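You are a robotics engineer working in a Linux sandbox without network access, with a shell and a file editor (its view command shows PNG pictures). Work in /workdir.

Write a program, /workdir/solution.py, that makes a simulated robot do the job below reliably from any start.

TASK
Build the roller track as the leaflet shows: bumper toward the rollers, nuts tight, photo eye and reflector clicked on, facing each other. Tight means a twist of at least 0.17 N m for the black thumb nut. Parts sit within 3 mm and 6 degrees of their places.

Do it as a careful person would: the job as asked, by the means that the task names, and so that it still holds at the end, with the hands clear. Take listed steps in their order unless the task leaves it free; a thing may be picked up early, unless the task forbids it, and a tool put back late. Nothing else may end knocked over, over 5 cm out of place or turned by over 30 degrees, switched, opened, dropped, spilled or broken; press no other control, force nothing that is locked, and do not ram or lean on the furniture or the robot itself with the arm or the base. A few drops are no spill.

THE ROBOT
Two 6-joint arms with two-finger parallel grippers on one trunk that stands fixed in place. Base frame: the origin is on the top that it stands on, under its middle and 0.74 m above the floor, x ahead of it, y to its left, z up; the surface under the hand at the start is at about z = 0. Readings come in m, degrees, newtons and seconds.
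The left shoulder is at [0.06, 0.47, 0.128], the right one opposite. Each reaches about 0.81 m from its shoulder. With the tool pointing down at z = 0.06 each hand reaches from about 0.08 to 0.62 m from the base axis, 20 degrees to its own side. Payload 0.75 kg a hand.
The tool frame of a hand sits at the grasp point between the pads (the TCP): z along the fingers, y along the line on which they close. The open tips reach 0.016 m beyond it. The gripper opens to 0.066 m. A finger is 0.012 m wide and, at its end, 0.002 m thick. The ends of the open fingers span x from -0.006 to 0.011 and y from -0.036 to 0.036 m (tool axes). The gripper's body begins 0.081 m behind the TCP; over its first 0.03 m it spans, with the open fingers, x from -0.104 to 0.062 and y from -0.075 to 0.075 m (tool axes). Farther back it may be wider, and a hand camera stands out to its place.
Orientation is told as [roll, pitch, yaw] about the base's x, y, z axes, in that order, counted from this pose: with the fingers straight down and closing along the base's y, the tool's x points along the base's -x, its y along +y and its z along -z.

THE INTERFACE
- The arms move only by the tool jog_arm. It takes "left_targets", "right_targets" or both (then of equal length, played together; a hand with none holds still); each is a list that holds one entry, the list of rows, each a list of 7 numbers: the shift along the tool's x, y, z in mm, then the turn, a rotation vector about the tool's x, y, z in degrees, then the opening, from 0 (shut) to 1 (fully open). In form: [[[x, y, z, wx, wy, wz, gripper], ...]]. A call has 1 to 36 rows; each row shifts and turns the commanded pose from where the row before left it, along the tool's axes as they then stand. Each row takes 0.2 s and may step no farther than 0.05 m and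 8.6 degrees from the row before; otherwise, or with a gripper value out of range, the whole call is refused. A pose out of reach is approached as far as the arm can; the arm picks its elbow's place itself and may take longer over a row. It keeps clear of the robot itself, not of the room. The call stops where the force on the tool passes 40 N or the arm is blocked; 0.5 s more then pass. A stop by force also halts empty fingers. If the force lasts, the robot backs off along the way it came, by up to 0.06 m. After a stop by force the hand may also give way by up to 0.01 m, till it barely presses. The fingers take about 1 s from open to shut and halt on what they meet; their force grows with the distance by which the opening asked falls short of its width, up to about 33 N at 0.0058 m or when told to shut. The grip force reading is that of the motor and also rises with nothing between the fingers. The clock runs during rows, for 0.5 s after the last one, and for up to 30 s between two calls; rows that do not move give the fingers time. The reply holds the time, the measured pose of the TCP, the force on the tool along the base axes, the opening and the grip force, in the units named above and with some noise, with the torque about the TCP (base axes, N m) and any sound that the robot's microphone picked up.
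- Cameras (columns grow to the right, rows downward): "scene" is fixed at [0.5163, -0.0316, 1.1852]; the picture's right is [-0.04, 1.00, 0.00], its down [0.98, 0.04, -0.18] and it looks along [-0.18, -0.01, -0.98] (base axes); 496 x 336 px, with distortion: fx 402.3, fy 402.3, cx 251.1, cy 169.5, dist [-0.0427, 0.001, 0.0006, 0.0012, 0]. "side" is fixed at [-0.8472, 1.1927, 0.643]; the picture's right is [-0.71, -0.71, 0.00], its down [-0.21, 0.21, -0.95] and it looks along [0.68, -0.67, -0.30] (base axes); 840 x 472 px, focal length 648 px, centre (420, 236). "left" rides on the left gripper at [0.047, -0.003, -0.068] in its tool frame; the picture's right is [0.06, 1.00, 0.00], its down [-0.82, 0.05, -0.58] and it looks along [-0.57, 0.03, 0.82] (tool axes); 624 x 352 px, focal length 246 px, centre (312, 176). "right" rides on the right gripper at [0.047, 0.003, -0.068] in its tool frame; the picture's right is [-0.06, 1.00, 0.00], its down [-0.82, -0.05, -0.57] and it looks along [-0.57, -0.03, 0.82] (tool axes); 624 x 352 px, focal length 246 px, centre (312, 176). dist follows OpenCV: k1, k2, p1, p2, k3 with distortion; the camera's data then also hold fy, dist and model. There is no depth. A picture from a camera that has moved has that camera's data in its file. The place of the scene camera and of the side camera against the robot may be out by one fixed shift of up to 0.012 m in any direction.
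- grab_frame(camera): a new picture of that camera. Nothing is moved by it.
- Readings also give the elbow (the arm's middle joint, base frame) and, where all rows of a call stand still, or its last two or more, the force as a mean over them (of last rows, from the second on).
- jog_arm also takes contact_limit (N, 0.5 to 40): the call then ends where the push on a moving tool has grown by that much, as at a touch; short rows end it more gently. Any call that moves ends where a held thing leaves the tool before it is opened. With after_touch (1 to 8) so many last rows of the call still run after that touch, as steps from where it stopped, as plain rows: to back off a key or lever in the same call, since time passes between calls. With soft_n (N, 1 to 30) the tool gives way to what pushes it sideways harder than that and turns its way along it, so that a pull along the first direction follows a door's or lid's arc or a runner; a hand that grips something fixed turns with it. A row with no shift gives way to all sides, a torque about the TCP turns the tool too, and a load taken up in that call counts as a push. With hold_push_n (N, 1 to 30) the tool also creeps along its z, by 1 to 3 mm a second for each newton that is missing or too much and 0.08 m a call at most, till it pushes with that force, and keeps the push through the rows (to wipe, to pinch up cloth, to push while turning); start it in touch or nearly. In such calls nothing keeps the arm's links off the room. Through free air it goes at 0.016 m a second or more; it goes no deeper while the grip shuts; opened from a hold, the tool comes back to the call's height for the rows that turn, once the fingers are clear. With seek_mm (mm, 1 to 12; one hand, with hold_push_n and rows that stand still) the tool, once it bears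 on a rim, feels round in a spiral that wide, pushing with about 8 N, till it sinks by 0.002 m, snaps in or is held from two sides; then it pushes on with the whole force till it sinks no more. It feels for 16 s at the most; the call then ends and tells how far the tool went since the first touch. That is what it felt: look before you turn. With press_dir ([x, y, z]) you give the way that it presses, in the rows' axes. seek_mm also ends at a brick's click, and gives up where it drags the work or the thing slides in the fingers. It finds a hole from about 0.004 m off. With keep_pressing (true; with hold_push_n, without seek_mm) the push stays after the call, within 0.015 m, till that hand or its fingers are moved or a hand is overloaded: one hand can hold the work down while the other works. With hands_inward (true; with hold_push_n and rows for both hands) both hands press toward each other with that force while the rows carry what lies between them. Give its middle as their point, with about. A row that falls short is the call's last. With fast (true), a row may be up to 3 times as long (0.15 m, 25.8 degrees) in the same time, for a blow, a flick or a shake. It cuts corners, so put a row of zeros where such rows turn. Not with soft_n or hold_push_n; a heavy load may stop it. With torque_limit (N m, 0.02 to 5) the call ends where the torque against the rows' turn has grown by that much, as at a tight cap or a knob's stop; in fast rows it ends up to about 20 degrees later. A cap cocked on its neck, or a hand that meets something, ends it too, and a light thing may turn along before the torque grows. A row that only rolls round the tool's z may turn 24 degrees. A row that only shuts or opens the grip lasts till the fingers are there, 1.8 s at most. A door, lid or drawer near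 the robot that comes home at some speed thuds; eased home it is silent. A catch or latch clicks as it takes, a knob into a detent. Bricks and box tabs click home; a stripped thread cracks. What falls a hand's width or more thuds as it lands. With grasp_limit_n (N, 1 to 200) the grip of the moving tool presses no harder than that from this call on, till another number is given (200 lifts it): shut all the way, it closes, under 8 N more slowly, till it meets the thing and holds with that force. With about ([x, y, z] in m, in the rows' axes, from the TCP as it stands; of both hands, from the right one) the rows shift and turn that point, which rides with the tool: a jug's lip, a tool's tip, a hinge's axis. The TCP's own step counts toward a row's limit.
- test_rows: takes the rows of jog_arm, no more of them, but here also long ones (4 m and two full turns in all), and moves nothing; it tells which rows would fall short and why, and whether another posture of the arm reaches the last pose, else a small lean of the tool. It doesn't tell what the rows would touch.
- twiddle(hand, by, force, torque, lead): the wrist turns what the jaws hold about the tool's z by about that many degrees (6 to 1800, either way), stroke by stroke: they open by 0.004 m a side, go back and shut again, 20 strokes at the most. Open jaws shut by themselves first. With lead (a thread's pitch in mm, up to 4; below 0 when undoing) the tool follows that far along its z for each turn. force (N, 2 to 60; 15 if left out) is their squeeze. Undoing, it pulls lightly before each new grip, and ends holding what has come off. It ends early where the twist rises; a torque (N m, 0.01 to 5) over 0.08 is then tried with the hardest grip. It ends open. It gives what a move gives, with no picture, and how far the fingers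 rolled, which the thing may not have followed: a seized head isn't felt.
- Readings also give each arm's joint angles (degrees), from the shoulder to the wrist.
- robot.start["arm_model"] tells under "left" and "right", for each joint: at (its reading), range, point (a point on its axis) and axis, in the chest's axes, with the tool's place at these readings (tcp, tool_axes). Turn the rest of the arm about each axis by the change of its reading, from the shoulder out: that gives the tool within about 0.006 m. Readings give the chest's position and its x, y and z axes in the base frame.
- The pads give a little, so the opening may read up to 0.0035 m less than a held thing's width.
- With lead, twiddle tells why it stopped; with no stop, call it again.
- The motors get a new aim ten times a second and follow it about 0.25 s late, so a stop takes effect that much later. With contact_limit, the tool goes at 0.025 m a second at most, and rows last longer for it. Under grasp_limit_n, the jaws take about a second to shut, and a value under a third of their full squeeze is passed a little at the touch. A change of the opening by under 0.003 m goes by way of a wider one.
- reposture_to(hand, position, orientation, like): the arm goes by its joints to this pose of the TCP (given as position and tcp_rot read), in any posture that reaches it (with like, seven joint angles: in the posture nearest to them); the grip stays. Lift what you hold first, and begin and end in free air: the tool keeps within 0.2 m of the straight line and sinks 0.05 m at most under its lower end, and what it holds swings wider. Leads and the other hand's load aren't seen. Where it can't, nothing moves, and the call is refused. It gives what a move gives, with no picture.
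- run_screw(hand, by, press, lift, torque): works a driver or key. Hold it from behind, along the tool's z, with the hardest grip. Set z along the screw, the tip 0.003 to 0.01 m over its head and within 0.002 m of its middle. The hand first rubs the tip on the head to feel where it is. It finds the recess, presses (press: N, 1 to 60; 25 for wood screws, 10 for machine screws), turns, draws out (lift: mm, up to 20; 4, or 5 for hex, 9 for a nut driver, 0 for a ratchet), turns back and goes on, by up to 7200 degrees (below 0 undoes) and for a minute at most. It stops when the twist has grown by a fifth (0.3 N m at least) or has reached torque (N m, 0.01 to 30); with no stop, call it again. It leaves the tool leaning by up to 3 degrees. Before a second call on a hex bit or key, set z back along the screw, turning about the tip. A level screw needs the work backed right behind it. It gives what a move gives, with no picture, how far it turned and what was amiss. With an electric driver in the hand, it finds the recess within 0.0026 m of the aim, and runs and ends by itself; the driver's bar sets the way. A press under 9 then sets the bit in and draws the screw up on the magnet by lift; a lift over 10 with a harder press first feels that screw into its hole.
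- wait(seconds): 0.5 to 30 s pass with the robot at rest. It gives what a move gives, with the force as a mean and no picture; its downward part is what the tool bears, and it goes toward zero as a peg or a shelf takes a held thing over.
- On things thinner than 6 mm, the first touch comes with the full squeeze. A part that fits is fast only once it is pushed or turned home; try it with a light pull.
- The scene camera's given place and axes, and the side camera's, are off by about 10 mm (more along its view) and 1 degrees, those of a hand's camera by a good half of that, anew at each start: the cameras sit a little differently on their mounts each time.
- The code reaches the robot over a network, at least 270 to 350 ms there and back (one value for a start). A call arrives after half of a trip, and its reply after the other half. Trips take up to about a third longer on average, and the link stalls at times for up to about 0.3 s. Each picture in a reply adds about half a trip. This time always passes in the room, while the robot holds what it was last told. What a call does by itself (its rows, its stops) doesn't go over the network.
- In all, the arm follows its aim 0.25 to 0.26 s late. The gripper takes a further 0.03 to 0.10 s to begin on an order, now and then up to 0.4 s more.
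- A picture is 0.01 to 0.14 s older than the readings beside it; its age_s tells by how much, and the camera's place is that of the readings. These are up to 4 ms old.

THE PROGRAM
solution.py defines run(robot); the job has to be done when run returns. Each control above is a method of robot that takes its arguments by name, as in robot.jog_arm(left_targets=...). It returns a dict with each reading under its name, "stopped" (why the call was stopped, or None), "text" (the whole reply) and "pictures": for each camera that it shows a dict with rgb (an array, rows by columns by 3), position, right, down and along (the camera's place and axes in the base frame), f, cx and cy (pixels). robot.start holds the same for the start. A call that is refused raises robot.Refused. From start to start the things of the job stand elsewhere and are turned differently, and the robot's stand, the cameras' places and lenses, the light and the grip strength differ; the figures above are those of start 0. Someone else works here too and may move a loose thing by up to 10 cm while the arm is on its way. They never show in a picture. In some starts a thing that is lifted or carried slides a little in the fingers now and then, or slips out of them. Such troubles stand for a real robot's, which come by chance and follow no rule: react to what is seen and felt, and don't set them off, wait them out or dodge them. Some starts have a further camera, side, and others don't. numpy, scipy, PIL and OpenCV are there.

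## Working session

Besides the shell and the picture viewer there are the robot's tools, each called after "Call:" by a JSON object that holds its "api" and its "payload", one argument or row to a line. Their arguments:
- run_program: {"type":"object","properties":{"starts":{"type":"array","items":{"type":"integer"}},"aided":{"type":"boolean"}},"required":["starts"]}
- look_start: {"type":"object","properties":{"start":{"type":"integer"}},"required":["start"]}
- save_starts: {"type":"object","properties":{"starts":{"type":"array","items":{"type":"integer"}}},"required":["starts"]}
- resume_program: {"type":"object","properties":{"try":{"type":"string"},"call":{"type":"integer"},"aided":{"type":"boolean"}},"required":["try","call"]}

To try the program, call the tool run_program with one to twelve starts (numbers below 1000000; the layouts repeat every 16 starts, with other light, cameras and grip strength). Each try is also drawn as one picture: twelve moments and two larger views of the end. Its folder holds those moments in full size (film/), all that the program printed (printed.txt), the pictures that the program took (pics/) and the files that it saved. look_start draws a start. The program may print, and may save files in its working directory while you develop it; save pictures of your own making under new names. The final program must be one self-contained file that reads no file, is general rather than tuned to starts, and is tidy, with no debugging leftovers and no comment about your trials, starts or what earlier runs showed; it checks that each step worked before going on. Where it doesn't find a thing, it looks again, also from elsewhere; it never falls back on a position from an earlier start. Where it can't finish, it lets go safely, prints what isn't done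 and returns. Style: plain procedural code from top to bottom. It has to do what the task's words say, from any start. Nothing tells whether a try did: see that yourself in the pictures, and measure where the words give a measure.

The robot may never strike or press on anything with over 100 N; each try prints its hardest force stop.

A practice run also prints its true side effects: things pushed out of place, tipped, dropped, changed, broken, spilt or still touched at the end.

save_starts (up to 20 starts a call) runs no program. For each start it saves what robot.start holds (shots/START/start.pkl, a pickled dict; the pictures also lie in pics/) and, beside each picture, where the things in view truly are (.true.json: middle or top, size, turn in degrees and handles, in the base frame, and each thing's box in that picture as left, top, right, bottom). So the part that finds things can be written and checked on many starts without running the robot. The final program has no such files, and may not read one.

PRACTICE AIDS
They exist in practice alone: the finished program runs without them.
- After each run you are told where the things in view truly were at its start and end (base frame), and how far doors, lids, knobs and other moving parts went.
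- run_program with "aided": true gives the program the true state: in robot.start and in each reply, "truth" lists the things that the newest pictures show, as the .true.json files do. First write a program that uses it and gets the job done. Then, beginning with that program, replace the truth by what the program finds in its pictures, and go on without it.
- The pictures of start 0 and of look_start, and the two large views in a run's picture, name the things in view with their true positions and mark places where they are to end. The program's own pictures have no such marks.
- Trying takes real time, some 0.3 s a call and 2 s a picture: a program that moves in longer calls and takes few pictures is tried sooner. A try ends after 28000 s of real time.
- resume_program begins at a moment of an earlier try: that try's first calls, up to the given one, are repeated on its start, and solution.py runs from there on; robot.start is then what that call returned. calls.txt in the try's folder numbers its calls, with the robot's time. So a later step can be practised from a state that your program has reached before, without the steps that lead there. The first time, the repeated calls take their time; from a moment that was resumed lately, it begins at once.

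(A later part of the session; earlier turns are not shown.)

```bash
cd /workdir && cat src/g_find.py
```

```text
# ---------------------------------------------------------------- finding things

CELLS = np.dstack([*np.mgrid[-100:760:2, -650:650:2], np.full((430, 650), 18)]).astype(np.float32)
ANY = (-9, 9)
COLOURS = dict(table=((-0.4, -0.1), (0.11, 0.35), (-0.6, 0.5)), white=((-0.15, 0.2), (-0.2, 0.12), (0.15, 9)), steel=((-0.2, 0.2), (-0.2, 0.15), (-0.4, 9)),
               teal=((-9, -0.12), (-9, 0.1), (-0.5, 9)), orange=((0.35, 9), (-9, -0.3), ANY), yellow=((-0.1, 0.4), (-9, -0.35), ANY),
               red=((0.3, 9), (-0.3, 9), ANY), blue=(ANY, (0.33, 9), ANY), black=((-0.2, 0.2), (-0.2, 0.16), (-9, -0.05)))
FACES = [spin(X, a) for a in (0, 90, 180, 270)]
BOXES = [spin(Z, a) @ face for a in range(0, 360, 30) for face in FACES + [spin(Y, 90), spin(Y, -90)]]
# Of each part: its colours, the least score that counts as a find, and then what it may look like from above:
# colour (None for dark), length, width, ways to rest.
LOOKS = {
    'rail': (['teal'], 0.3, ('teal', 285, 14, FACES[:2])),
    'strip': (['steel'], 0.3, ('white', 285, 16, FACES)),
    'end stop': (['yellow', 'black'], 0.22, ('yellow', 136, 14, HALF_TURN), ('yellow', 136, 50, [a @ b for a in HALF_TURN for b in FACES[1::2]])),
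    'orange roller': (['orange'], 0.18, ('orange', 110, 20, FACES[:1])),
    'steel roller': (['steel'], 0.12, ('white', 112, 14, FACES[:1]), ('steel', 112, 20, FACES[:1])),
    'photo eye': (['blue', 'red'], 0.22, ('blue', 24, 24, BOXES)),
    'nut': (['black'], 0.28, (None, 6, 6, FACES[::2]), (None, 22, 22, FACES[::2] + [spin(Z, a) @ spin(X, b) for a in range(0, 360, 30) for b in (45, 90)])),
    'reflector': (['black', 'red'], 0.3, ('red', 20, 20, BOXES), (None, 24, 24, BOXES))}


def on_plane(pic, pixels, height):
    """Where the rays through these pixels meet a level plane."""
    rays = np.c_[(pixels - pic['centre']) / pic['f'], np.ones(len(pixels))] @ pic['pose'][:3, :3].T
    eye = pic['pose'][:3, 3]
    return eye + rays * (height - eye[2]) / np.minimum(rays[:, 2:], -0.05)


def patches(pic, value, levels, height):
    """The patches in which a value passes each level, as seen on a level plane: pose (x along the patch), length and width."""
    for level in levels:
        for contour in cv2.findContours((value > level).astype(np.uint8), cv2.RETR_LIST, cv2.CHAIN_APPROX_SIMPLE)[0]:
            if cv2.contourArea(contour, True) < -4:
                (x, y), (a, b), turn = cv2.minAreaRect(on_plane(pic, contour[:, 0], height)[:, :2].astype(np.float32))
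                if -80 < x < 720 and abs(y) < 680:
                    yield pose((x, y, height), (turn + 90 * (b > a)) * Z), max(a, b), min(a, b)


def level(T):
    return pose(T[:3, 3] * [1, 1, 0], heading(T[:3, 0]) * Z)


def on_table(pic, T):
    """A pose from a far camera, slid along the line of sight until it stands on the table."""
    sight = T[:3, 3] - pic['pose'][:3, 3]
    return level(shifted(T, -sight * T[2, 3] / sight[2]))


def spot_bed(pic):
    """Poses of the bed that suit a picture, best first. Its two long sides are bright."""
    bright = cv2.GaussianBlur(pic['rgb'][..., 1].astype(np.float32), (0, 0), 0.7)
    lines = np.array([[(x, y, 18) for x in range(-135, 136, 10)] for y in (-65, 65, -40, 40, -88, 88)])
    guesses = []
    for T, length, width in patches(pic, bright, np.percentile(bright, 99.7) * np.array([0.55, 0.7, 0.85]), 18):
        if 100 < length < 380 and width < 60:
            for x in np.arange(-10, 11) * 10:
                for y in (-65, 65):
                    guess = T @ pose((x, y, -18))
                    shades = sample(bright, project(pic, carry(inv(pic['pose']) @ guess, lines))).mean(1)
                    guesses.append((shades[:2].min() + shades[:2].mean() - 2 * shades[2:].max(), guess))
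    chosen = []
    for _, guess in sorted(guesses, key=lambda pair: -pair[0]):
        if len(chosen) < 3 and all(norm(guess[:3, 3] - T[:3, 3]) > 35 for T in chosen):
            chosen.append(guess)
    fits = [hunt(pic, built(), T @ flip, np.diag([12, 5, 10, 1, 1, 2])) for T in chosen for flip in HALF_TURN]
    return sorted(fits, key=lambda fit: -fit['match'])


def spot_leaflet(pic):
    fits = [hunt(pic, LEAFLET, pose((x, y, 0)), np.diag([20, 30, 5, 1, 1, 2])) for x in (440, 480, 520, 560, 600) for y in (-45, 45)]
    return max(fits, key=lambda fit: fit['match'])


def viewpoint(hand, target, distance, aside, slant, points):
    """A pose for seeing a place from about this many degrees aside of the shoulder, clear of the points, or None."""
    sight = carry(MOUNT[hand], distance * unit([0, -0.1, 1]))
    facing = heading(target - SHOULDER[hand]) + aside
    turns, pitches = np.mgrid[-160:161:20, -40:36:15].reshape(2, -1)
    poses = np.array([pose(target, (facing + turn) * Z) @ pose(turn=(180 + pitch) * Y) @ pose(-sight) for turn, pitch in zip(turns, pitches)])
    costs = strain(hand, poses) + ((pitches - 35 + slant) / 30) ** 2 + (turns / 70) ** 2
    return next((poses[k] for k in np.argsort(costs) if costs[k] < 9 and clearance(poses[k], gripper(0, 66), points) >= 20), None)


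def aside_for(hand, target, line):
    """How far aside of its shoulder a hand should stand to see a place more or less along a line."""
    return np.clip((heading(line) - heading(target - SHOULDER[hand]) + 90) % 180 - 90, -50, 50)


def look_at(hand, target, distance, aside=0, slant=7):
    """A picture of a place, or None if there is no room to take it."""
    view = viewpoint(hand, target, distance, aside, slant, obstacles())
    if view is None:
        return None
    park(other(hand))
    travel(hand, view, None if held(hand) else 66)
    return look(hand)


def scene():
    """A picture from the fixed camera, with both arms out of the way."""
    for hand in HANDS:
        park(hand)
    return grab('scene')


def find_bed(hand):
    """Finds the bed in the scene picture, and then exactly in a hand's picture. Gives how far the two differ."""
    far = scene()
    for rough in (on_table(far, fit['pose'])[:3, 3] for fit in spot_bed(far)[:3]):
        for aside in (0, 60, -60):
            pic = look_at(hand, rough, 270, aside)
            for fit in spot_bed(pic)[:1] if pic else ():
                world['bed'] = level(fit['pose'])
                world['doubt'][30:, 30:] += np.diag([15, 15, 4]) ** 2
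                if fit['match'] > 0.35 and sight_bed(pic)['match'] > 0.35:
                    return world['bed'][:3, 3] - rough
    raise Setback('the bed is not to be seen')


def raw_tints(pic):
    red, green, blue = np.log(cv2.GaussianBlur(pic['rgb'], (0, 0), 0.6).astype(np.float32) + 8).transpose(2, 0, 1)
    return np.dstack([red - green, blue - green, green])


def table_tint(pics):
    """How a camera renders the table, which is the bluest of the large things around the bed."""
    tint = np.vstack([raw_tints(pic)[::4, ::4].reshape(-1, 3) for pic in pics])
    return np.median(tint[np.argsort(tint[:, 1] - tint[:, 0])][len(tint) * 70 // 100:len(tint) * 95 // 100], axis=0)


def calibrate():
    """Learns the cameras' mounts and colours, the places of the leaflet and the bed, and how the arms' readings err."""
    pictures = world['robot'].start['pictures']
    far = prepare(pictures['scene'])
    world['leaflet'] = on_table(far, spot_leaflet(far)['pose'])
    world['fixtures'] = fixtures()
    for hand in HANDS:
        if find_mount(hand, prepare(pictures[hand])) < 0.7:
            park(hand)
            find_mount(hand, look(hand))
    world['scene_error'] = find_bed('right')
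    for hand, side in (('right', -1), ('left', 1)):
        pics = (look_at(hand, world['bed'][:3, 3] + (x, 40 * side, 0), 230, aside * side) for x, aside in ((0, 10), (50, -60), (-40, 80)))
        pics = [pic for pic in pics if pic and sight_bed(pic)['match'] > 0.4]
        if len(pics) < 2:
            raise Setback(f'the {hand} camera does not make out the bed')
        arms[hand]['table'] = table_tint(pics)
    world['leaflet'] = shifted(world['leaflet'], world['scene_error'])
    world['fixtures'] = fixtures()


def survey(aside):
    """Pictures of the whole table."""
    spots = [(290, 110), (110, 80), (50, 270), (170, 210), (230, 330), (270, 540), (400, 370), (510, 540), (570, 340), (440, 160)]
    pics = []
    for hand, side in (('left', 1), ('right', -1)):
        for x, y in spots:
            pic = look_at(hand, np.array([x, y * side, 0]), 290, aside * side)
            if pic:
                if abs(y) < 150:
                    sight_bed(pic)
                pics.append(pic)
    return pics


def tints(pic, points):
    """What shows at these points: redness, blueness and brightness, judged by the table's blue, and the way to the fingers or the rim."""
    if 'tints' not in pic:
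        tint, usual = raw_tints(pic), arms[pic['hand']]['table']
        v, u = np.mgrid[:tint.shape[0]:4, :tint.shape[1]:4]
        rays = np.c_[(np.c_[u.ravel(), v.ravel()] - pic['centre']) / pic['f'], np.ones(u.size)]
        free = ~hidden(np.zeros(3), 300 * rays, pic['fingers'], 1.5).reshape(u.shape)
        table = tint[::4, ::4][free]
        table = table[norm(table[:, :2] - usual[:2]) < 0.12]
        table = (np.median(table, axis=0) if len(table) > 200 else usual) - [-0.24, 0.21, 0]
        free = cv2.distanceTransform(np.pad(free, 1).astype(np.uint8), cv2.DIST_L2, 3)[1:-1, 1:-1]
        pic['tints'] = (500 * np.dstack([tint - table, cv2.resize(4 * free - 4, tint.shape[1::-1]).clip(max=50)])).astype(np.int16)
    seen = carry(inv(pic['pose']), points)
    return sample(pic['tints'], project(pic, seen)) * (seen[..., 2:] > 0) / 500


def suits(colour, tint):
    """How well tints suit a colour, from 0 to 1. Each of the three has a range, with soft ends."""
    low, high = np.array(COLOURS[colour]).T
    return (np.minimum(tint[..., :3] - low, high - tint[..., :3]) / [0.15, 0.12, 0.3] + 0.5).clip(0, 1).min(-1)


def plan_view(pics, steepness=40):
    """The table's tints from above, each cell mainly from the pictures that see it most steeply."""
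    total, weights = 0, 1e-30
    for pic in pics:
        tint = tints(pic, CELLS)
        weight = (tint[..., 3:].clip(0, 12) / 12) ** 2 * unit(pic['pose'][:3, 3] - CELLS)[..., 2:] ** steepness
        total, weights = total + tint[..., :3] * weight, weights + weight
    return (total / weights).astype(np.float32)


def cells(points):
    index = ((points[..., :2] - CELLS[0, 0, :2]) / 2).round().astype(int).clip(0, np.array(CELLS.shape[:2]) - 1)
    return index[..., 0], index[..., 1]


def covered(points):
    """The cells of the plan view that lie under these points, or nearly."""
    mask = np.zeros(CELLS.shape[:2], np.uint8)
    mask[cells(points)] = 1
    return cv2.dilate(mask, np.ones((5, 5))) > 0


def zones(length, width, turn, half):
    """Weights for the mean over an oblong in the plan view, and over a band along each of its ends and sides."""
    along, across = np.tensordot(spin(Z, -turn)[:2, :2], 2 * np.mgrid[-half:half + 1, -half:half + 1], 1)
    outs = np.array([along - length / 2, -along - length / 2, across - width / 2, -across - width / 2])
    side = outs.argmax(0)
    out = outs.max(0) - 6 * (length > 50) * (side < 2)
    areas = np.array([(0.5 - outs.max(0) / 2).clip(0, 1), *((out > 1.5) & (out < 4 + width / 4) & (side == k) for k in range(4))])
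    return areas / areas.sum((1, 2), keepdims=True)


def peaks(value, length, width, taken):
    """The oblongs of this size in which a value of the plan view stands out from all sides: by how much, and their poses."""
    half = int(length / 4) + 8
    best, turns, found = np.zeros_like(value), np.zeros_like(value), []
    for turn in np.linspace(0, 180, int(length / width * 3.3) if length > width else 1, endpoint=False):
        score = cv2.filter2D(value, -1, np.tensordot([1, -0.1, -0.1, -0.4, -0.4], zones(length, width, turn, half), 1)) * ~taken
        best, turns = np.maximum(best, score), np.where(score > best, turn, turns)
    padded = np.pad(value, half, 'edge')
    while len(found) < 60 and best.max() > 0.08:
        i, j = np.unravel_index(best.argmax(), best.shape)
        means = (zones(length, width, turns[i, j], half) * padded[i:i + 2 * half + 1, j:j + 2 * half + 1]).sum((1, 2))
        T = pose(CELLS[i, j] * [1, 1, 0], turns[i, j] * Z)
        found.append((means[0] - (means[1:].max() + np.sort(means[1:])[-2]) / 2, T))
        corners = carry(T, np.array([(-1, -1, 0), (-1, 1, 0), (1, 1, 0), (1, -1, 0)]) * (length / 2 + 8, width / 2 + 8, 0))
        cv2.fillConvexPoly(best, ((corners - CELLS[0, 0])[:, 1::-1] / 2).round().astype(np.int32), 0)
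    return sorted(found, key=lambda peak: -peak[0])


def best_views(pics, points):
    """The pictures that show these points, the clearest first."""
    sizes = [np.mean(tints(pic, points)[:, 3] > 2) / norm(points.mean(0) - pic['pose'][:3, 3]) ** 3 for pic in pics]
    return [pics[k] for k in np.argsort(sizes)[::-1] if sizes[k] > 0.2 * max(sizes)]


@functools.cache
def painted(name):
    """Points on a part for each of its colours. The second colour is that of its last solid."""
    solids = KINDS[name]['shape']['solids']
    clouds = [cloud(dict(solids=some), 2) for some in ([solids[:-1], solids[-1:]] if len(LOOKS[name][0]) > 1 else [solids])]
    return [points[np.random.default_rng(0).choice(len(points), 150)] for points in clouds]


def colouring(name, T, pics):
    """How well the pictures bear out the colours of a part at T."""
    solids, votes = moved(dict(KINDS[name]['shape'], edges=[], tubes=[]), T)['solids'], []
    for colour, points in zip(LOOKS[name][0], painted(name)):
        points, agree = carry(T, points), []
        for pic in pics:
            tint = tints(pic, points)
            agree.extend(suits(colour, tint[(tint[:, 3] > 0) & ~hidden(pic['pose'][:3, 3], points, solids + pic['blocking'], -0.3)]))
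        votes.append((np.sum(agree) + 3) / (len(agree) + 10))
    return np.mean(votes)


def on_shine(pic, T, spread):
    """Draws a steel roller's pose onto the bright line that runs down its middle, and narrows the spread to suit."""
    across = unit(np.cross(carry(inv(T), pic['pose'][:3, 3]), X))
    xs, ways = np.mgrid[-46:47:4, -12:12.1:0.5]
    tint = tints(pic, carry(T, xs[..., None] * X + ways[..., None] * across))
    shine = np.maximum(0, tint[..., 2] - tint[..., 2].max(1, keepdims=True) + 0.2) ** 2
    shown = (tint[..., 3].min(1) > 0) & (np.ptp(tint[..., 2], axis=1) > 0.3) & (shine[:, [0, -1]].max(1) == 0)
    if shown.sum() < 8:
        return T, spread
    halves = np.array_split(np.c_[xs[:, 0], (shine * ways).sum(1) / shine.sum(1)][shown], 2)
    xs, ways = np.array([np.median(half, axis=0) for half in halves]).T
    J = np.array([np.r_[across, np.radians(np.cross(x * X, across))] for x in xs])
    told = J.T @ np.linalg.inv([[1.7, 1.5], [1.5, 1.7]])
    doubt = np.linalg.inv(np.linalg.inv(spread @ spread.T) + told @ J)
    return T @ step(doubt @ told @ ways), np.linalg.cholesky(doubt)


def socket_bonus(name, T, pics):
    """Less than 1 if the end of a part that should have the socket looks plainer than its other end."""
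    roughness = []
    for z, side in ((0, -1), (KINDS[name]['size'][2], 1)):
        face = carry(T, np.c_[np.mgrid[-5:6, -8:9].reshape(2, -1).T, np.full(187, z)])
        shown = [tints(pic, face) for pic in pics if side * unit(pic['pose'][:3, 3] - face[93]) @ T[:3, 2] > 0.2]
        roughness.append(np.mean([np.std(tint[:, 2]) for tint in shown if tint[:, 3].min() > 0] or [0.16]))
    return np.clip(0.85 + 1.5 * (roughness[0] - roughness[1]), 0.6, 1)


def examine(name, T, spread, pics, witnesses):
    """Fits a part to one picture after another. Gives the weight of the evidence, how well edges and colours suit, and the pose."""
    matches, counts = [], []
    for pic in pics if name == 'steel roller' else ():
        T, spread = on_shine(pic, T, spread)
    for pic in pics:
        fit = track(pic, KINDS[name]['shape'], T, spread, pic['blocking'], 2)
        matches.append(fit['match'])
        counts.append(fit['count'] + 0.1)
        if fit['match'] > 0.3:
            left = np.linalg.inv(np.linalg.inv(spread @ spread.T) + fit['told'])
            T, spread = fit['pose'], np.linalg.cholesky(left + np.diag([1, 1, 1, 0.4, 0.4, 0.4]) ** 2)
    score = np.average(matches, weights=counts) * (0.3 + 0.7 * colouring(name, T, witnesses))
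    return score * np.sqrt(np.mean(counts)) * (socket_bonus(name, T, witnesses) if name in CLICKING else 1), score, T


def near_bed(points, margin):
    return (np.abs(carry(inv(world['bed']), points)[..., :2] - (13, 0)) < (163 + margin, 75 + margin)).all(-1)


def recognise(name, spot, rests, pics, aloft=False):
    """The most likely pose of a part that rests in one of these ways at a spot, and how likely it is. Aloft, it may lie or lean on the bed."""
    its, guesses = KINDS[name], []
    floors, doubt = ((3, 18, 33, 48), 8) if aloft else ((4,), 4)
    tilt = np.degrees(np.arctan(30 / max(its['size'].max(), 100))) if aloft else 5 if its['small'] else 2
    pics = best_views(pics, carry(spot, its['cloud'][::11] - its['middle'] + (np.mean(floors) + 10) * Z))[:4]
    for rest, floor in itertools.product(rests, floors) if pics else ():
        T = spot @ rest @ pose(-its['middle'])
        T = shifted(T, (floor - carry(T, its['cloud'])[:, 2].min()) * Z)
        spread = loose(T, its['middle'], np.array([5, 5, doubt]), np.array([tilt, tilt, 12 if its['small'] else 2 + 3 * aloft]))
        guesses.append(examine(name, T, spread, pics[:1], pics))
    for keep, high, degrees in ((8, 8, tilt / 2), (3, 4, 3), (3, 2, 2)) if aloft else ((4, 4, 6 if its['small'] else 2),):
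        best = [T for _, _, T in sorted(guesses, key=lambda guess: -guess[0])[:keep]]
        guesses = [examine(name, T, loose(T, its['middle'], np.array([2.5, 2.5, high]), degrees), pics + pics[:1], pics) for T in best]
    return max(guesses, key=lambda guess: guess[0], default=(0, 0, spot))[1:]


def missing(name):
    return KINDS[name]['count'] - sum(thing['kind'] == name for thing in world['things'])


def overlaps(thing, others):
    """Whether a thing's middle lies within one of the others."""
    for each in others:
        its = KINDS[each['kind']]
        if (np.abs(carry(inv(where(each)), middle(thing)) - its['middle']) < its['size'] / 2 + 3).all():
            return True
    return False


def off_limits(plan):
    """The cells of a plan view in which no part can lie: off the table, under the leaflet, at the pole and at the feet of the arms."""
    at_leaflet = carry(inv(world['leaflet']), CELLS)
    blue = cv2.erode((suits('table', plan) > 0.5).astype(np.uint8), np.ones((7, 7)))
    world['bare'] = world['bare'] | (blue > 0)
    barred = ((at_leaflet[..., 0] > -8) & (np.abs(at_leaflet[..., 1]) < 222)) | ((CELLS[..., 0] < 50) & (np.abs(CELLS[..., 1]) < 55))
    barred |= norm((np.abs(CELLS) - SHOULDER['left'])[..., :2]) < 100
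    if blue.any():
        barred |= cv2.fillConvexPoly(np.ones_like(blue), cv2.convexHull(cv2.findNonZero(blue)), 0) > 0
    return barred


def loose_part(name, T):
    """How a small part lies, and what is near it, is not sure until it has been inspected."""
    return dict(kind=name, on='table', pose=T, sure=not KINDS[name]['small'], near=np.zeros((0, 3)), jams=0, empties=0)


def misses_at(name, T):
    """How often a closer look has found no such part there."""
    return sum(kind == name and norm((carry(T, KINDS[name]['middle']) - point)[:2]) < 10 for kind, point in world['misses'])


def candidates(name, plan, taken, pics):
    """The things that may be parts of this kind, the likeliest first. A place at which a closer look found nothing counts less."""
    found, small = [], KINDS[name]['small']
    if name == 'reflector':   # its top may glare from straight above, so its sides have to show too
        plan = plan_view(pics, 4)
    for colour, length, width, rests in LOOKS[name][2:]:
        value = suits(colour, plan) if colour else -plan[..., 1:].sum(-1).clip(-1.2, 0.3)
        for contrast, spot in peaks(value.astype(np.float32), length, width, taken)[:missing(name) + (3 if colour else 8)]:
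            if contrast > 0.05:
                score, T = recognise(name, spot, rests, pics)
                found.append(dict(loose_part(name, T), score=score * 0.7 ** misses_at(name, T) * (1 if small else min(1, contrast / 0.4))))
    return sorted(found, key=lambda thing: -thing['score'])


def take_stock(pics, wanted=None):
    """Adds the parts on the table that the pictures show and that are not known yet, the long ones first. Of the wanted kind, a hint will do."""
    if not pics:
        return
    plan = plan_view(pics)
    barred = off_limits(plan) | near_bed(CELLS, 4) | covered(carry(world['bed'], BED_CLOUD))
    taken = barred.copy()
    for name in filter(missing, LOOKS):
        lying = [thing for thing in world['things'] if thing['on'] not in HANDS]
        for thing in lying:
            taken |= covered(carry(where(thing), KINDS[thing['kind']]['cloud']))
        for pic in pics:
            pic['blocking'] = blocking({}, lying)
        found = candidates(name, plan, taken, pics)
        log('  stock', name, *(f"{t['score']:.2f}" for t in found[:missing(name) + 2]))
        for thing in found:
            least = LOOKS[name][1] * (0.55 if name == wanted and not loose_parts(name) else 1)
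            if missing(name) and thing['score'] > least and not barred[cells(middle(thing))] and not overlaps(thing, world['things']):
                world['things'].append(thing)


def nearest_hand(point):
    return min(HANDS, key=lambda hand: norm(point - SHOULDER[hand]))


def look_around(spot, distance, slant):
    """Pictures of a place from three sides, as far as there is room."""
    return list(filter(None, (look_at(nearest_hand(spot), spot, distance, aside * (70 + slant), slant) for aside in (-1, 0, 1))))


def surroundings(pics, spot):
    """Points on the tray and on the bright tops of its pegs around a spot, where most of the pictures that see there agree."""
    found = []
    for height in (TRAY - 2, TRAY + 5, TRAY + 8, TRAY + 11):
        grid, votes, voters = spot * [1, 1, 0] + np.dstack([*np.mgrid[-40:40:0.5, -40:40:0.5], np.full((160, 160), height)]), 0, 0
        for pic in pics:
            red, blue, bright, free = tints(pic, grid).astype(np.float32).transpose(2, 0, 1)
            eye = pic['pose'][:3, 3]
            if height < TRAY:
                marks = cv2.morphologyEx((blue - red < 0.25).astype(np.uint8), cv2.MORPH_OPEN, np.ones((9, 9)))
            else:
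                marks = (cv2.morphologyEx(bright, cv2.MORPH_TOPHAT, np.ones((15, 15))) > 0.25) & (bright > -0.1)
                marks = cv2.dilate(cv2.morphologyEx(marks.astype(np.uint8), cv2.MORPH_OPEN, np.ones((3, 3))), np.ones((3, 3)))
            ends = eye + (grid - eye).reshape(-1, 3) * (1.25 if height < TRAY else 1)
            shown = (free > 0) & ~hidden(eye, ends, blocking(pic, world['things'], False), 1).reshape(free.shape)
            votes, voters = votes + marks * shown, voters + 1 * shown
        agreed = cv2.morphologyEx((votes > 0.55 * voters).astype(np.uint8), cv2.MORPH_OPEN, np.ones((3, 3))) > 0
        found.append(grid[::3, ::3][agreed[::3, ::3]])
    return np.vstack(found)


def inspect(thing):
    """Looks closely at a small part from three sides, and works out anew how it lies and what stands around it."""
    name, spot = thing['kind'], middle(thing)
    pics, aloft = look_around(spot, 160, 40), near_bed(spot, 12)
    for pic in pics:
        pic['blocking'] = blocking(pic, [t for t in world['things'] if t is not thing])
    score, T = recognise(name, pose(spot * [1, 1, 0]), LOOKS[name][-1][-1], pics, aloft)
    log('INSPECT', score, unstep(inv(where(thing)) @ T), T[2, :3])
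    if score < LOOKS[name][1]:
        miss(thing)
    rest = at_rest(name, T)
    thing.update(pose=T if rest is None else rest, sure=True)
    if not aloft:
        thing['near'] = surroundings(pics, middle(thing))


def miss(thing):
    world['misses'].append((thing['kind'], middle(thing)))
    lose(thing, 'is not where it was')


def loose_parts(name):
    return [thing for thing in world['things'] if thing['kind'] == name and thing['on'] == 'table']


def overview():
    """A picture from the fixed camera, with the pose that the bed has in it."""
    pic = scene()
    return dict(pic, pose=shifted(pic['pose'], world['scene_error']), bed=world['bed'])


def changes(name, old, new):
    """The places at which two overviews differ in the size of a part, the clearest first. The bed may have been shifted in between."""
    views = ((new, CELLS), (old, CELLS), (old, carry(old['bed'] @ inv(new['bed']), CELLS)))
    now, *before = (sample(raw_tints(pic), project(pic, carry(inv(pic['pose']), points))) for pic, points in views)
    change = np.min([norm(now - then - np.median(now - then, axis=(0, 1))) for then in before], axis=0).clip(0, 0.6)
    found = [peak for _, length, width, _ in LOOKS[name][2:] if length > 10 for peak in peaks(change, length, width, np.abs(CELLS[..., 1]) > 560)]
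    found = [spot for _, spot in sorted(found, key=lambda peak: -peak[0])]
    return [spot for k, spot in enumerate(found) if all(norm((spot - T)[:3, 3]) > 12 for T in found[:k])]


def find_stray(name):
    """Looks for a part at the places that have changed since the last overview. It may have fallen on the bed."""
    unsettle_bed(2)
    found, new = [], overview()
    for spot in changes(name, world['overview'], new)[:4]:
        aloft = near_bed(spot[:3, 3], 55)
        pics = look_around(spot[:3, 3] + (10 + 20 * aloft) * Z, 210, 28)
        for pic in pics:
            if aloft:
                sight_bed(pic)
            pic['blocking'] = blocking(pic, world['things'])
        fits = [recognise(name, spot, rests, pics, aloft) for *_, rests in LOOKS[name][2 if name == 'end stop' else -1:]]
        log('STRAY', name, spot[:2, 3], heading(spot[:3, 0]), aloft, *((round(score, 2), carry(T, KINDS[name]['middle']), T[2, :3]) for score, T in fits))
        found += [(score * 0.7 ** misses_at(name, T), T) for score, T in fits if not overlaps(loose_part(name, T), world['things'])]
        if found and max(score for score, _ in found) > 0.36:
            break
    score, T = max(found, key=lambda fit: fit[0], default=(0, None))
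    if score > 0.8 * LOOKS[name][1]:
        world['things'].append(loose_part(name, T))


def search_table(name):
    """Looks for parts that are not known: around where one went missing, where the table has changed, everywhere, and at last all over again."""
    spot, world['lost'], known = world['lost'], None, len(loose_parts(name))
    if spot is not None and not near_bed(spot, 30):
        take_stock(look_around(spot * [1, 1, 0], 290, 7))
    if len(loose_parts(name)) == known and missing(name) and world['surveys']:
        find_stray(name)
    for afresh in (False, True):
        if not loose_parts(name):
            world['things'] = [thing for thing in world['things'] if thing['on'] != 'table' or not afresh]
            pics = survey((0, 70, -70, 35)[world['surveys'] % 4])
            take_stock(pics, name if world['surveys'] else None)
            world['surveys'] += 1
```

```bash
cd /workdir && cat src/h_work.py; cat dev/full.py dev/full0.py dev/stress.py dev/go.py
```

```text
# ---------------------------------------------------------------- taking, handing over and putting down

def set_grip(hand, opening, **options):
    return play(hand, [arms[hand]['aim']], opening, **options)


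def let_go(hand, opening):
    """Opens the fingers and draws them back."""
    set_grip(hand, opening)
    follow(hand, [tool(hand) @ pose(-25 * Z), within_reach(hand, shifted(tool(hand) @ pose(-35 * Z), 15 * Z))], mm=15)


def close_on(way):
    """From a little short of a grip, moves in and closes the fingers unless they are blocked. Gives by how much they miss the thing's width, or 0."""
    hand, thing = way['hand'], way['thing']
    grip = where(thing) @ way['grip']
    earlier = sum(norm(T[:3, 3] - grip[:3, 3]) < 30 for T in world['bad_grips'])
    world['bad_grips'].append(grip)
    follow(hand, [grip @ pose(-35 * Z), grip @ pose(-19 * Z)], way['opening'], 15)
    hold_at(hand, grip @ pose(-19 * Z), min(1.5, (way['opening'] - way['width']) / 6), 2.5, 16 * Z)
    follow(hand, [grip], mm=8, free=False)
    if 1.5 < carry(tool(hand), 16 * Z)[2] - carry(grip, 16 * Z)[2] < 4:
        follow(hand, [shifted(grip, -1 * Z)], free=False)
    log('at grip', unstep(inv(grip) @ tool(hand)))
    if (inv(tool(hand)) @ grip)[2, 3] < 4 + earlier:
        set_grip(hand, 0, grasp_limit_n=200)
    off = arms[hand]['opening'] - way['width']
    log('closed', arms[hand]['opening'], way['width'])
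    if not -4 < off < 1:
        let_go(hand, way['opening'])
        return off
    world['bad_grips'].pop()
    hand_over(thing, hand)
    squared = step(unstep(thing['pose'] @ way['grip']) * [1, 0, 1, 0, 1, 0]) @ inv(way['grip'])
    thing.update(pose=squared, anchor=squared, width=way['width'], k=way['k'])
    return 0


def look_closely(hand, thing, grip):
    """Looks at a loose thing and its neighbours from a little short of a grip, and from farther off if it does not show."""
    views = [within_reach(hand, where(thing) @ grip @ pose((x, 0, z))) for x, z in ((25, -55), (0, -55), (25, -35), (0, -35), (-20, -45))]
    view = max(views, key=lambda T: min(10, clearance(T, gripper(0, 56), obstacles())))
    park(other(hand))
    travel(hand, view, 56)
    pic = look(hand)
    if not observe_lying(thing, pic):
        pic = look_at(hand, middle(thing), 190, 40)
        if not (pic and observe_lying(thing, pic, 6)):
            miss(thing)
        travel(hand, view, 56)
        pic = look(hand)
        observe_lying(thing, pic, 2)
    for near in world['things']:
        if near is not thing and near['on'] == 'table' and norm(carry(where(near), KINDS[near['kind']]['cloud']) - view[:3, 3]).min() < 75:
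            observe(near, pic, 3, 1.5)


def take(way):
    """Picks a thing up as planned. Does not, and tells so, if a close look calls for a new plan."""
    hand, thing = way['hand'], way['thing']
    before = middle(thing)
    look_closely(hand, thing, way['grip'])
    shift = middle(thing) - before
    thing.update(near=thing['near'] + shift * [1, 1, 0], sure=norm(shift) < 8 or not KINDS[thing['kind']]['small'])
    now = hold(thing, hand, way['k'], obstacles(thing))
    log('hold', now['cost'], now['opening'], shift)
    if norm(shift) > 15 or not thing['sure'] or now['cost'] > way['cost'] + 1:
        return False
    thing['home'] = where(thing)
    off = close_on(now)
    if off:
        thing.update(sure=not KINDS[thing['kind']]['small'], empties=thing['empties'] + (off < 0))
        if thing['empties'] > 1:
            miss(thing)
        raise Setback(f"the fingers missed the {thing['kind']}")
    follow(hand, [shifted(tool(hand), 15 * Z), within_reach(hand, shifted(tool(hand), 55 * Z))], mm=15)
    return True


def pass_across(way):
    """Gives the held thing to the other hand."""
    giver, thing, then = way['hand'], way['thing'], way['then']
    taker = other(giver)
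    park(taker)
    travel(giver, way['meeting'] @ inv(thing['pose']))
    observe_held(thing, look(giver))
    travel(taker, where(thing) @ then['grip'] @ pose(-100 * Z), 56)
    follow(taker, [where(thing) @ then['grip'] @ pose(-45 * Z)], mm=25)
    passed = observe(thing, look(taker), 2, 1) and not close_on(then)
    if passed:
        let_go(giver, way['width'] + 20)
    thing['pose'] = thing['anchor']
    empty = giver if passed else taker
    follow(empty, [tool(empty) @ pose(-50 * Z)])
    park(empty)
    if not passed:
        thing['jams'] += 1
        raise Setback(f"the other hand did not get the {thing['kind']}")


def set_down(thing, spots):
    """Puts a held thing down at the first of these spots that its hand can reach."""
    hand, points = thing['on'], obstacles()
    for spot in spots:
        _, end, opening = plan_place(hand, thing, inv(thing['pose']), thing['width'], spot, points, 25)
        if end is not None:
            park(other(hand))
            travel(hand, shifted(end, 25 * Z) @ inv(thing['pose']))
            observe_held(thing, look(hand))
            follow(hand, [shifted(end, height * Z) @ inv(thing['pose']) for height in (15, -3)], mm=5, free=False)
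            thing.update(on='table', pose=end, jams=0)
            return let_go(hand, opening)
    raise Setback(f"the {thing['kind']} cannot be put down")


def put_away(thing):
    """Puts a held thing down: where it came from, else flat on a free spot, else as it hangs in the fingers."""
    home = [] if near_bed(carry(thing['home'], KINDS[thing['kind']]['middle']), 10) else [thing['home']]
    set_down(thing, home + sorted(free_spots(thing, FACES), key=lambda spot: -round(spot[2, 2])) + free_spots(thing, [spin(Y, 180) @ thing['pose']]))


def fetch(name, place):
    """Gets a part into a grip that suits its place. One that lies on the bed comes first."""
    for _ in range(6):
        things = list(filter(None, map(held, HANDS)))
        if not things and (world['lost'] is not None or not loose_parts(name)):
            search_table(name)
        things = things or [t for t in loose_parts(name) if near_bed(middle(t), 10)] or loose_parts(name)
        if not things:
            raise Setback(f'no {name} was found')
        for thing in things:
            if not thing['sure']:
                inspect(thing)
        way = things[0]['jams'] < 2 and plan(things, world['bed'] @ place)
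        if not way:
            if things[0]['on'] in HANDS:
                put_away(things[0])
            world['bad_grips'] = []
            lose(things[0], 'has to be looked at and taken anew')
        thing = way['thing']
        log('PLAN', name, way['hand'], way['cost'], 'then' in way, 'spot' in way, middle(thing), 'lean', angle((where(thing) @ way['grip'])[:3, 2], -Z), 'x', way['grip'][0, 3])
        if thing['on'] in HANDS or take(way):
            if 'then' in way:
                pass_across(way)
            if 'spot' not in way:
                return thing
            set_down(thing, [way['spot']])
    raise Setback(f'the {name} could not be brought into the right grip')


# ---------------------------------------------------------------- fitting

def above(thing, end, height, aside=(0, 0, 0)):
    """The tool's pose that holds a thing this high over its place on the bed."""
    return world['bed'] @ shifted(end, height * Z + aside) @ inv(thing['pose'])


def gaps(thing, end):
    """How far a thing's two key points are from their places, in the bed's axes."""
    keys = KINDS[thing['kind']]['keys']
    return carry(inv(world['bed']) @ where(thing), keys) - carry(end, keys)


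def sight_both(thing, hands):
    """Matches the bed and a held thing to a picture from each of these hands."""
    for hand in hands:
        pic = look(hand)
        sight_bed(pic)
        observe_held(thing, pic)


def confirm_bed(pic, free_hand):
    """Matches the bed to a picture. If it is not where it was, looks for it nearby, from higher up, and then everywhere."""
    doubted = world.pop('doubted', False)
    for mm in (0, 5):
        unsettle_bed(mm)
        fit = sight_bed(pic)
        if doubted or fit['count'] < 200 or fit['match'] > 0.3:
            return
    world['doubted'] = True
    unsettle_bed(10)
    pic = look_at(free_hand, world['bed'][:3, 3], 270)
    if not (pic and sight_bed(pic)['match'] > 0.35):
        find_bed(free_hand)
    raise Setback('the bed had to be found anew')


def bring_over(thing, end):
    """Carries a thing to above its place, by way of a pose from which the bed is in plain view."""
    hand, its = thing['on'], KINDS[thing['kind']]
    height = max(its['rims'][0] + 30, 80 - carry(end, its['cloud'])[:, 2].min())
    aside = unit(carry(inv(world['bed']), SHOULDER[hand]) - end[:3, 3]) * [30, 30, 0]
    park(other(hand))
    travel(hand, above(thing, end, height, aside))
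    pic = look(hand)
    confirm_bed(pic, other(hand))
    observe_held(thing, pic)
    follow(hand, [above(thing, end, height), above(thing, end, its['rims'][0] + 7)], mm=20)


def post_watcher(thing):
    """Brings the free hand to where it sees a held thing from the side of the fingers. Gives that hand in a list, if there is room."""
    holder, hand, target = thing['on'], other(thing['on']), middle(thing)
    wrist = links(holder, joints_for(holder, tool(holder)))[3]
    points = np.vstack([carry(tool(holder), gripper_cloud(thing['width'])), carry(wrist, cloud(cylinder(0, 0, 50, -300, 30), 12))])
    points = np.vstack([obstacles(), points, points - 35 * Z])
    for distance in (230, 270, 310):
        view = viewpoint(hand, target - 15 * Z, distance, aside_for(hand, target, tool(holder)[:3, 1]), 55, points)
        if view is not None:
            travel(hand, view, 66)
            return [hand]
    return []


def feel_in(thing, end, rim, hands):
    """Lowers a thing past a rim, with a small spiral if it comes to rest there. Tells whether it went in."""
    spiral = [0.2 * t * np.array([np.cos(t), np.sin(t), 0]) for t in np.linspace(0, 6 * np.pi, 30)]
    for asides in ([], spiral):
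        follow(thing['on'], [above(thing, end, rim - 7, aside) for aside in asides + [0 * Z]], mm=4, free=False)
        sight_both(thing, hands)
        log('wiggled' if asides else 'down', rim, gaps(thing, end).ravel())
        heights = gaps(thing, end)[:, 2]
        if heights.max() < rim - 3 and np.ptp(heights) < 3.5:
            return True
    return False


def thread_in(thing, end):
    """Aims a thing and lowers it until it has started into its place. The other hand watches where one view is not enough."""
    hand, its = thing['on'], KINDS[thing['kind']]
    hands = [hand]
    for attempt in range(3):
        if hands == [hand] and (attempt or thing['kind'] == 'end stop'):
            hands += post_watcher(thing)
        sight_both(thing, hands)
        hold_at(hand, above(thing, end, its['rims'][0] + 4), 0.6, 2, carry(thing['pose'], its['keys']))
        log('hover', hands, gaps(thing, end).ravel())
        if all(feel_in(thing, end, rim, hands) for rim in its['rims']):
            return
        unsettle_bed(1)
        follow(hand, [shifted(tool(hand), (its['rims'][0] + 7 - gaps(thing, end)[:, 2].min()) * Z)], mm=5, free=False)
    thing['jams'] += 1
    raise Setback(f"the {thing['kind']} does not go in")


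def clicked():
    return world['heard'].rfind('snap') > world['heard'].rfind('pop')


def put(thing, place):
    """Fits a held thing and lets go of it. A nut is left on its thread, the photo eye and the reflector are pushed on until they snap."""
    hand, name = thing['on'], thing['kind']
    cost, end, opening = plan_place(hand, thing, inv(thing['pose']), thing['width'], world['bed'] @ place, obstacles())
    if end is None:
        thing['jams'] += 2
        raise Setback(f'the {name} has turned in the fingers')
    end = inv(world['bed']) @ end
    log('place', cost, opening, 'lean', angle(above(thing, end, 0)[:3, 2], -Z))
    seat, world['heard'] = shifted(end, THREAD * (name == 'nut') * Z), ''
    bring_over(thing, end)
    thread_in(thing, end)
    for push in range(2, 15 if name in CLICKING else 3, 2):
        if not clicked():
            follow(hand, [above(thing, seat, -push)], mm=5, free=False)
            log('seated', push, gaps(thing, end).ravel(), arms[hand]['force'])
    if not clicked() and np.abs(gaps(thing, seat)).max() > 5:
        thing['jams'] += 1
        raise Setback(f'the {name} does not go home')
    thing.update(on='bed', pose=seat, place=place, fitter=hand, jams=0)
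    let_go(hand, opening)
    park(other(hand))


def sits(thing, seat):
    """Whether a thing is as near to its seat as it can only be when it has gone in."""
    off, turn = gaps(thing, seat), unstep(inv(seat) @ thing['pose'])[3:]
    log('result', off.ravel(), turn)
    if 'roller' in thing['kind']:
        return np.abs(off).max() < 5
    return np.abs(off).max() < 3 and (norm(turn[:2]) < 10 if thing['kind'] == 'nut' else norm(turn) < 5)


def check_seat(thing):
    """Looks at a fitted thing, from up to three sides, until it is seen to sit. If it does not, it counts as loose again."""
    hand, seat, seen, its = thing['fitter'], thing['pose'], None, KINDS[thing['kind']]
    bar, across = thing['kind'] in ('strip', 'rail', 'end stop'), aside_for(hand, middle(thing), where(thing)[:3, 1])
    unsettle_bed(0.5)
    for aside in (across, across + 40, across - 40) if bar else (None, 40, -60):
        pic = look(hand) if aside is None else look_at(hand, middle(thing), 230 if bar else 190, aside, 40 if bar else 7)
        if pic:
            sight_bed(pic)
            near, far = (match(thing, pic, where(thing), loose(where(thing), its['middle'], *spread)) for spread in ((1.5, 1), (6, 4)))
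            if adopt(thing, near if near['match'] > max(far['match'] - its['margin'], its['faint']) else far):
                fits, seen, thing['pose'] = sits(thing, seat), where(thing), seat
                if fits and (clicked() or thing['kind'] not in CLICKING):
                    thing['fitter'] = None
                    return
    if seen is None:
        lose(thing, 'is not to be seen in its place')
    thing.update(on='table', pose=seen, place=None)
    raise Setback(f"the {thing['kind']} does not sit in its place")


# ---------------------------------------------------------------- tightening

THREAD = 6.0   # a nut starts on its thread this far above its seat, and sinks 1 mm a turn


def over_nut(hand, nut, roll, aside=0.0):
    """The pose with the fingertips at a nut's rim and the wrist at this roll. The tool leans only if it must, to reach."""
    T = pose(where(nut)[:3, 3] + 19.5 * Z, 180 * Y)
    short = within_reach(hand, T)[:3, 3] - T[:3, 3]
    T = turned(T, np.degrees(np.cross(Z, short) / 212), carry(T, 12 * Z))
    return T @ spin(Z, roll - joints_for(hand, T)[5]) @ pose(-aside * X)


def plan_strokes(nut):
    """The hand that turns a nut best, and the wrist's rolls between which it stays clear of what stands near."""
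    ways, rolls = [], np.arange(-150, 151, 10)
    for hand in HANDS:
        poses = [over_nut(hand, nut, roll) for roll in rolls]
        marks = ''.join(' o'[int(clearance(T, gripper(0, 66), world['fixtures']) > 12)] for T in poses)
        arc = max(marks.split(' '), key=len)
        cost = angle(poses[15][:3, 2], -Z) + min(strain(hand, poses[15]), 9) + 30 / (len(arc) + 0.1)
        ways.append((cost, hand, rolls[marks.index(arc)], rolls[marks.index(arc) + len(arc) - 1]))
    return min(ways)[1:]


def roll_to(hand, roll, **options):
    """Turns the wrist alone."""
    by = roll - joints_for(hand, tool(hand))[5]
    count = int(abs(by) / 22) + 1
    return play(hand, [arms[hand]['aim'] @ spin(Z, by * (k + 1) / count) for k in range(count)], **options)


def nut_gap(hand, nut, turned_by):
    """How high a nut stands over its seat: as its turns tell, unless a picture clearly says otherwise."""
    gap = max(gaps(nut, nut['place'])[0, 2] - turned_by / 360, 0)
    nut['pose'] = shifted(nut['place'], gap * Z)
    unsettle_bed(0.5)
    pic = look(hand)
    confirm_bed(pic, hand)
    if observe(nut, pic, (0.5, 0.5, 1.2), 0.5):
        log('NUT', gap, gaps(nut, nut['place'])[0])
        gap = np.clip(gap, *(gaps(nut, nut['place'])[0, 2] + np.array([-1.3, 1.3])))
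    nut['pose'] = shifted(nut['place'], max(gap, 0) * Z)
    return gap


def grip_nut(hand, nut, T, force):
    hold_at(hand, T, 0.7, 1.5, 12 * Z)
    set_grip(hand, 0, grasp_limit_n=force)
    if not 19 < arms[hand]['opening'] < 27:
        nut['fitter'] = hand
        raise Setback('the fingers missed the nut')


def run_down(hand, nut, first, last):
    """Runs a nut down to near its seat in long strokes, with a grip so light that it slips if the nut gets there."""
    gap = nut_gap(hand, nut, 0)
    for _ in range(3000 // (last - first)):
        if gap < 0.45:
            break
        arc = min(last - first, 360 * (gap - 0.2))
        grip_nut(hand, nut, over_nut(hand, nut, first), 12)
        reply = roll_to(hand, first + arc, torque_limit=0.12)
        log('ROLLED', arc, reply[hand + '_moment'][2], arms[hand]['opening'], gaps(dict(nut, on=hand, pose=pose(19.5 * Z)), nut['place'])[0])
        set_grip(hand, 36)
        roll_to(hand, first)
        gap = nut_gap(hand, nut, arc)
        if reply['stopped']:
            break


def risen(twists):
    """Whether the twist has risen well above the 0.17 N m that make a nut tight."""
    return twists[-1] >= 0.28 or np.sum(np.array(twists) > 0.21) >= 4


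def wrench(hand, nut, first, last, gently):
    """One stroke with a hard grip, in short steps. Gives how far it turned until the nut held against it, else None."""
    roll_to(hand, first)
    roll, twists = first + 10, [0]
    idle = np.clip(follow(hand, [over_nut(hand, nut, roll, 2)])[hand + '_moment'][2], 0, 0.15)
    grip_nut(hand, nut, over_nut(hand, nut, roll, 2), 200)
    while roll < last and not risen(twists):
        roll += 8 if twists[-1] > 0.08 or (gently and len(twists) < 6) else 20
        twists.append(follow(hand, [over_nut(hand, nut, roll, 2)], free=False)[hand + '_moment'][2] - idle)
    log('HARD', idle, np.array(twists), arms[hand]['opening'], arms[hand]['force'], gaps(dict(nut, on=hand, pose=pose((2, 0, 19.5))), nut['place'])[0])
    gripped, by = arms[hand]['opening'] > 19, roll - first - 10
    set_grip(hand, 36)
    return by if nut_gap(hand, nut, by) < 2 and gripped and risen(twists) else None


def tighten(nut):
    """Runs a nut down and turns it hard. It is tight when it holds against one stroke, and at once against the next."""
    hand, first, last = plan_strokes(nut)
    log('STROKES', hand, first, last)
    if last - first < 60:
        raise Setback('there is no room to turn the nut')
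    park(other(hand))
    travel(hand, within_reach(hand, shifted(over_nut(hand, nut, first), 30 * Z)), 40)
    run_down(hand, nut, first, last)
    first, last = np.clip((first + last) // 2 + np.array([-80, 80]), first, last - 20)
    now = None
    for _ in range(3 + 1000 // (last - first)):
        before, now = now, wrench(hand, nut, first, last, gently=now is not None)
        if before and now and now <= 40:
            return let_go(hand, 40)
    raise Setback('the nut does not come tight')


# ---------------------------------------------------------------- the job

def draw_back():
    """After a setback: lifts low hands out of the work, with empty fingers a little opened."""
    unsettle_bed(1.5)
    for hand in sorted(HANDS, key=lambda hand: held(hand) is not None):
        if tool(hand)[2, 3] < 115:
            if not held(hand):
                set_grip(hand, max(arms[hand]['opening'] + 6, 66 * arms[hand]['grip']))
            follow(hand, [shifted(tool(hand), 20 * Z), within_reach(hand, shifted(tool(hand), (140 - tool(hand)[2, 3]) * Z))], mm=12)


def persist(what, action, *arguments):
    """Does a step, and takes it up again after a setback. Tells whether it got done."""
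    for attempt in range(10):
        try:
            if attempt:
                draw_back()
            action(*arguments)
            return True
        except (Setback, world['robot'].Refused, np.linalg.LinAlgError) as why:
            print(f'{what}: {why}')
    return False


def fitted_at(place):
    return next((thing for thing in world['things'] if thing.get('place') is place), None)


def install(name, place):
    if world['overview'].get('place') is not place:
        world['overview'] = dict(overview(), place=place)
    if not fitted_at(place):
        put(fetch(name, place), place)
    if fitted_at(place)['fitter']:
        check_seat(fitted_at(place))
    if name == 'nut':
        tighten(fitted_at(place))


def stand_clear():
    for thing in list(filter(None, map(held, HANDS))):
        put_away(thing)
    for hand in HANDS:
        park(hand)


def run(robot):
    begin(robot)
    steps = []
    undone = [] if persist('find the bed', calibrate) else ['everything, as the bed was not found']
    for group in places() if not undone else ():
        hand = 'right' if 'roller' in group[0][0] else 'left'
        group.sort(key=lambda part: -norm((world['bed'] @ part[1])[:3, 3] - SHOULDER[hand]))
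        steps += [(f'fit the {name}', install, name, place) for name, place in group]
    while steps and persist(*steps[0]):
        steps.pop(0)
    undone += [what for what, *_ in steps]
    persist('take the hands away', stand_clear)
    print('Not done: ' + '; '.join(undone) if undone else 'The roller track is built.')
_S['limit']=3300
def print(*a): log('PRINT',*a)
_persist=persist
def persist(what,*a):
    log('=====',what,f'cpu {time.process_time():.0f}')
    try: r=_persist(what,*a)
    except Exception as e:
        if 'dev time' in str(e): raise
        log('CRASH',traceback.format_exc()); r=False
    _S['step']=_S.get('step',0)+1
    if not r:
        log('FAILED',what); _S['fails']=_S.get('fails',0)+1
        if _S['fails']>2 or 'bed' in what or 'strip' in what: return False
        _persist('clear',lambda:(draw_back(),stand_clear()))
    checkpoint(f"{_S['step']:02d}"); return True
run=dev(run)
_S['limit']=3300
def print(*a): log('PRINT',*a)
_persist=persist
def persist(what,*a):
    log('=====',what,f'cpu {time.process_time():.0f}')
    try: r=_persist(what,*a)
    except Exception as e:
        if 'dev time' in str(e): raise
        log('CRASH',traceback.format_exc()); r=False
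    _S['step']=_S.get('step',0)+1
    if not r:
        log('FAILED',what); _S['fails']=_S.get('fails',0)+1
        if _S['fails']>2 or 'bed' in what or 'strip' in what: return False
        _persist('clear',lambda:(draw_back(),stand_clear()))
    checkpoint(f"{_S['step']:02d}"); return True
# forced drops on the way to the bed (dev only)
_no=int(os.getcwd().split('start')[-1].split('_')[0].split('/')[0] or 0) if 'start' in os.getcwd() else 0
_rng=np.random.default_rng(_no)
_PL={87:['nut','end stop'],88:['rail','photo eye'],89:['strip','nut'],90:['reflector','roller'],91:['end stop','photo eye'],94:['rail','nut'],70:['strip','roller'],68:['reflector','roller'],34:['nut','roller']}
_DR=[['roller',int(_rng.integers(1,8))]]+[[k,int(_rng.integers(0,dict(nut=4,strip=2,rail=2,roller=8).get(k,1)))] for k in _PL.get(_no,[])]
log('DROPS',_DR)
_bo=bring_over
def bring_over(thing,end):
    go=False
    for d in _DR:
        if d[0] in thing['kind']:
            d[1]-=1; go|=d[1]==-1
    if go:
        hand=thing['on']; park(other(hand)); a=tool(hand); b=above(thing,end,70)
        a,b=(within_reach(hand, shifted(T, max(0, 130 - T[2, 3]) * Z)) for T in (a,b))
        path=route(hand,a,b,(0,0,0)); k=int(len(path)*_rng.uniform(.55,1.))
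        travel(hand,path[min(k,len(path)-1)])
        log('DROP',thing['kind'],'at',middle(thing),'in bed',carry(inv(world['bed']),middle(thing)))
        set_grip(hand,thing['width']+12); set_grip(hand,0)
    _bo(thing,end)
_pe=persist
class _Over(Exception): pass
_g0=grab
def grab(c):
    if _S['t']>_S.get('steplim',1e9): _S['steplim']=1e9; raise _Over('step budget')
    return _g0(c)
def persist(what,*a):
    _S['steplim']=_S['t']+750
    return _pe(what,*a)
_S['limit']=3800
run=dev(run)
```

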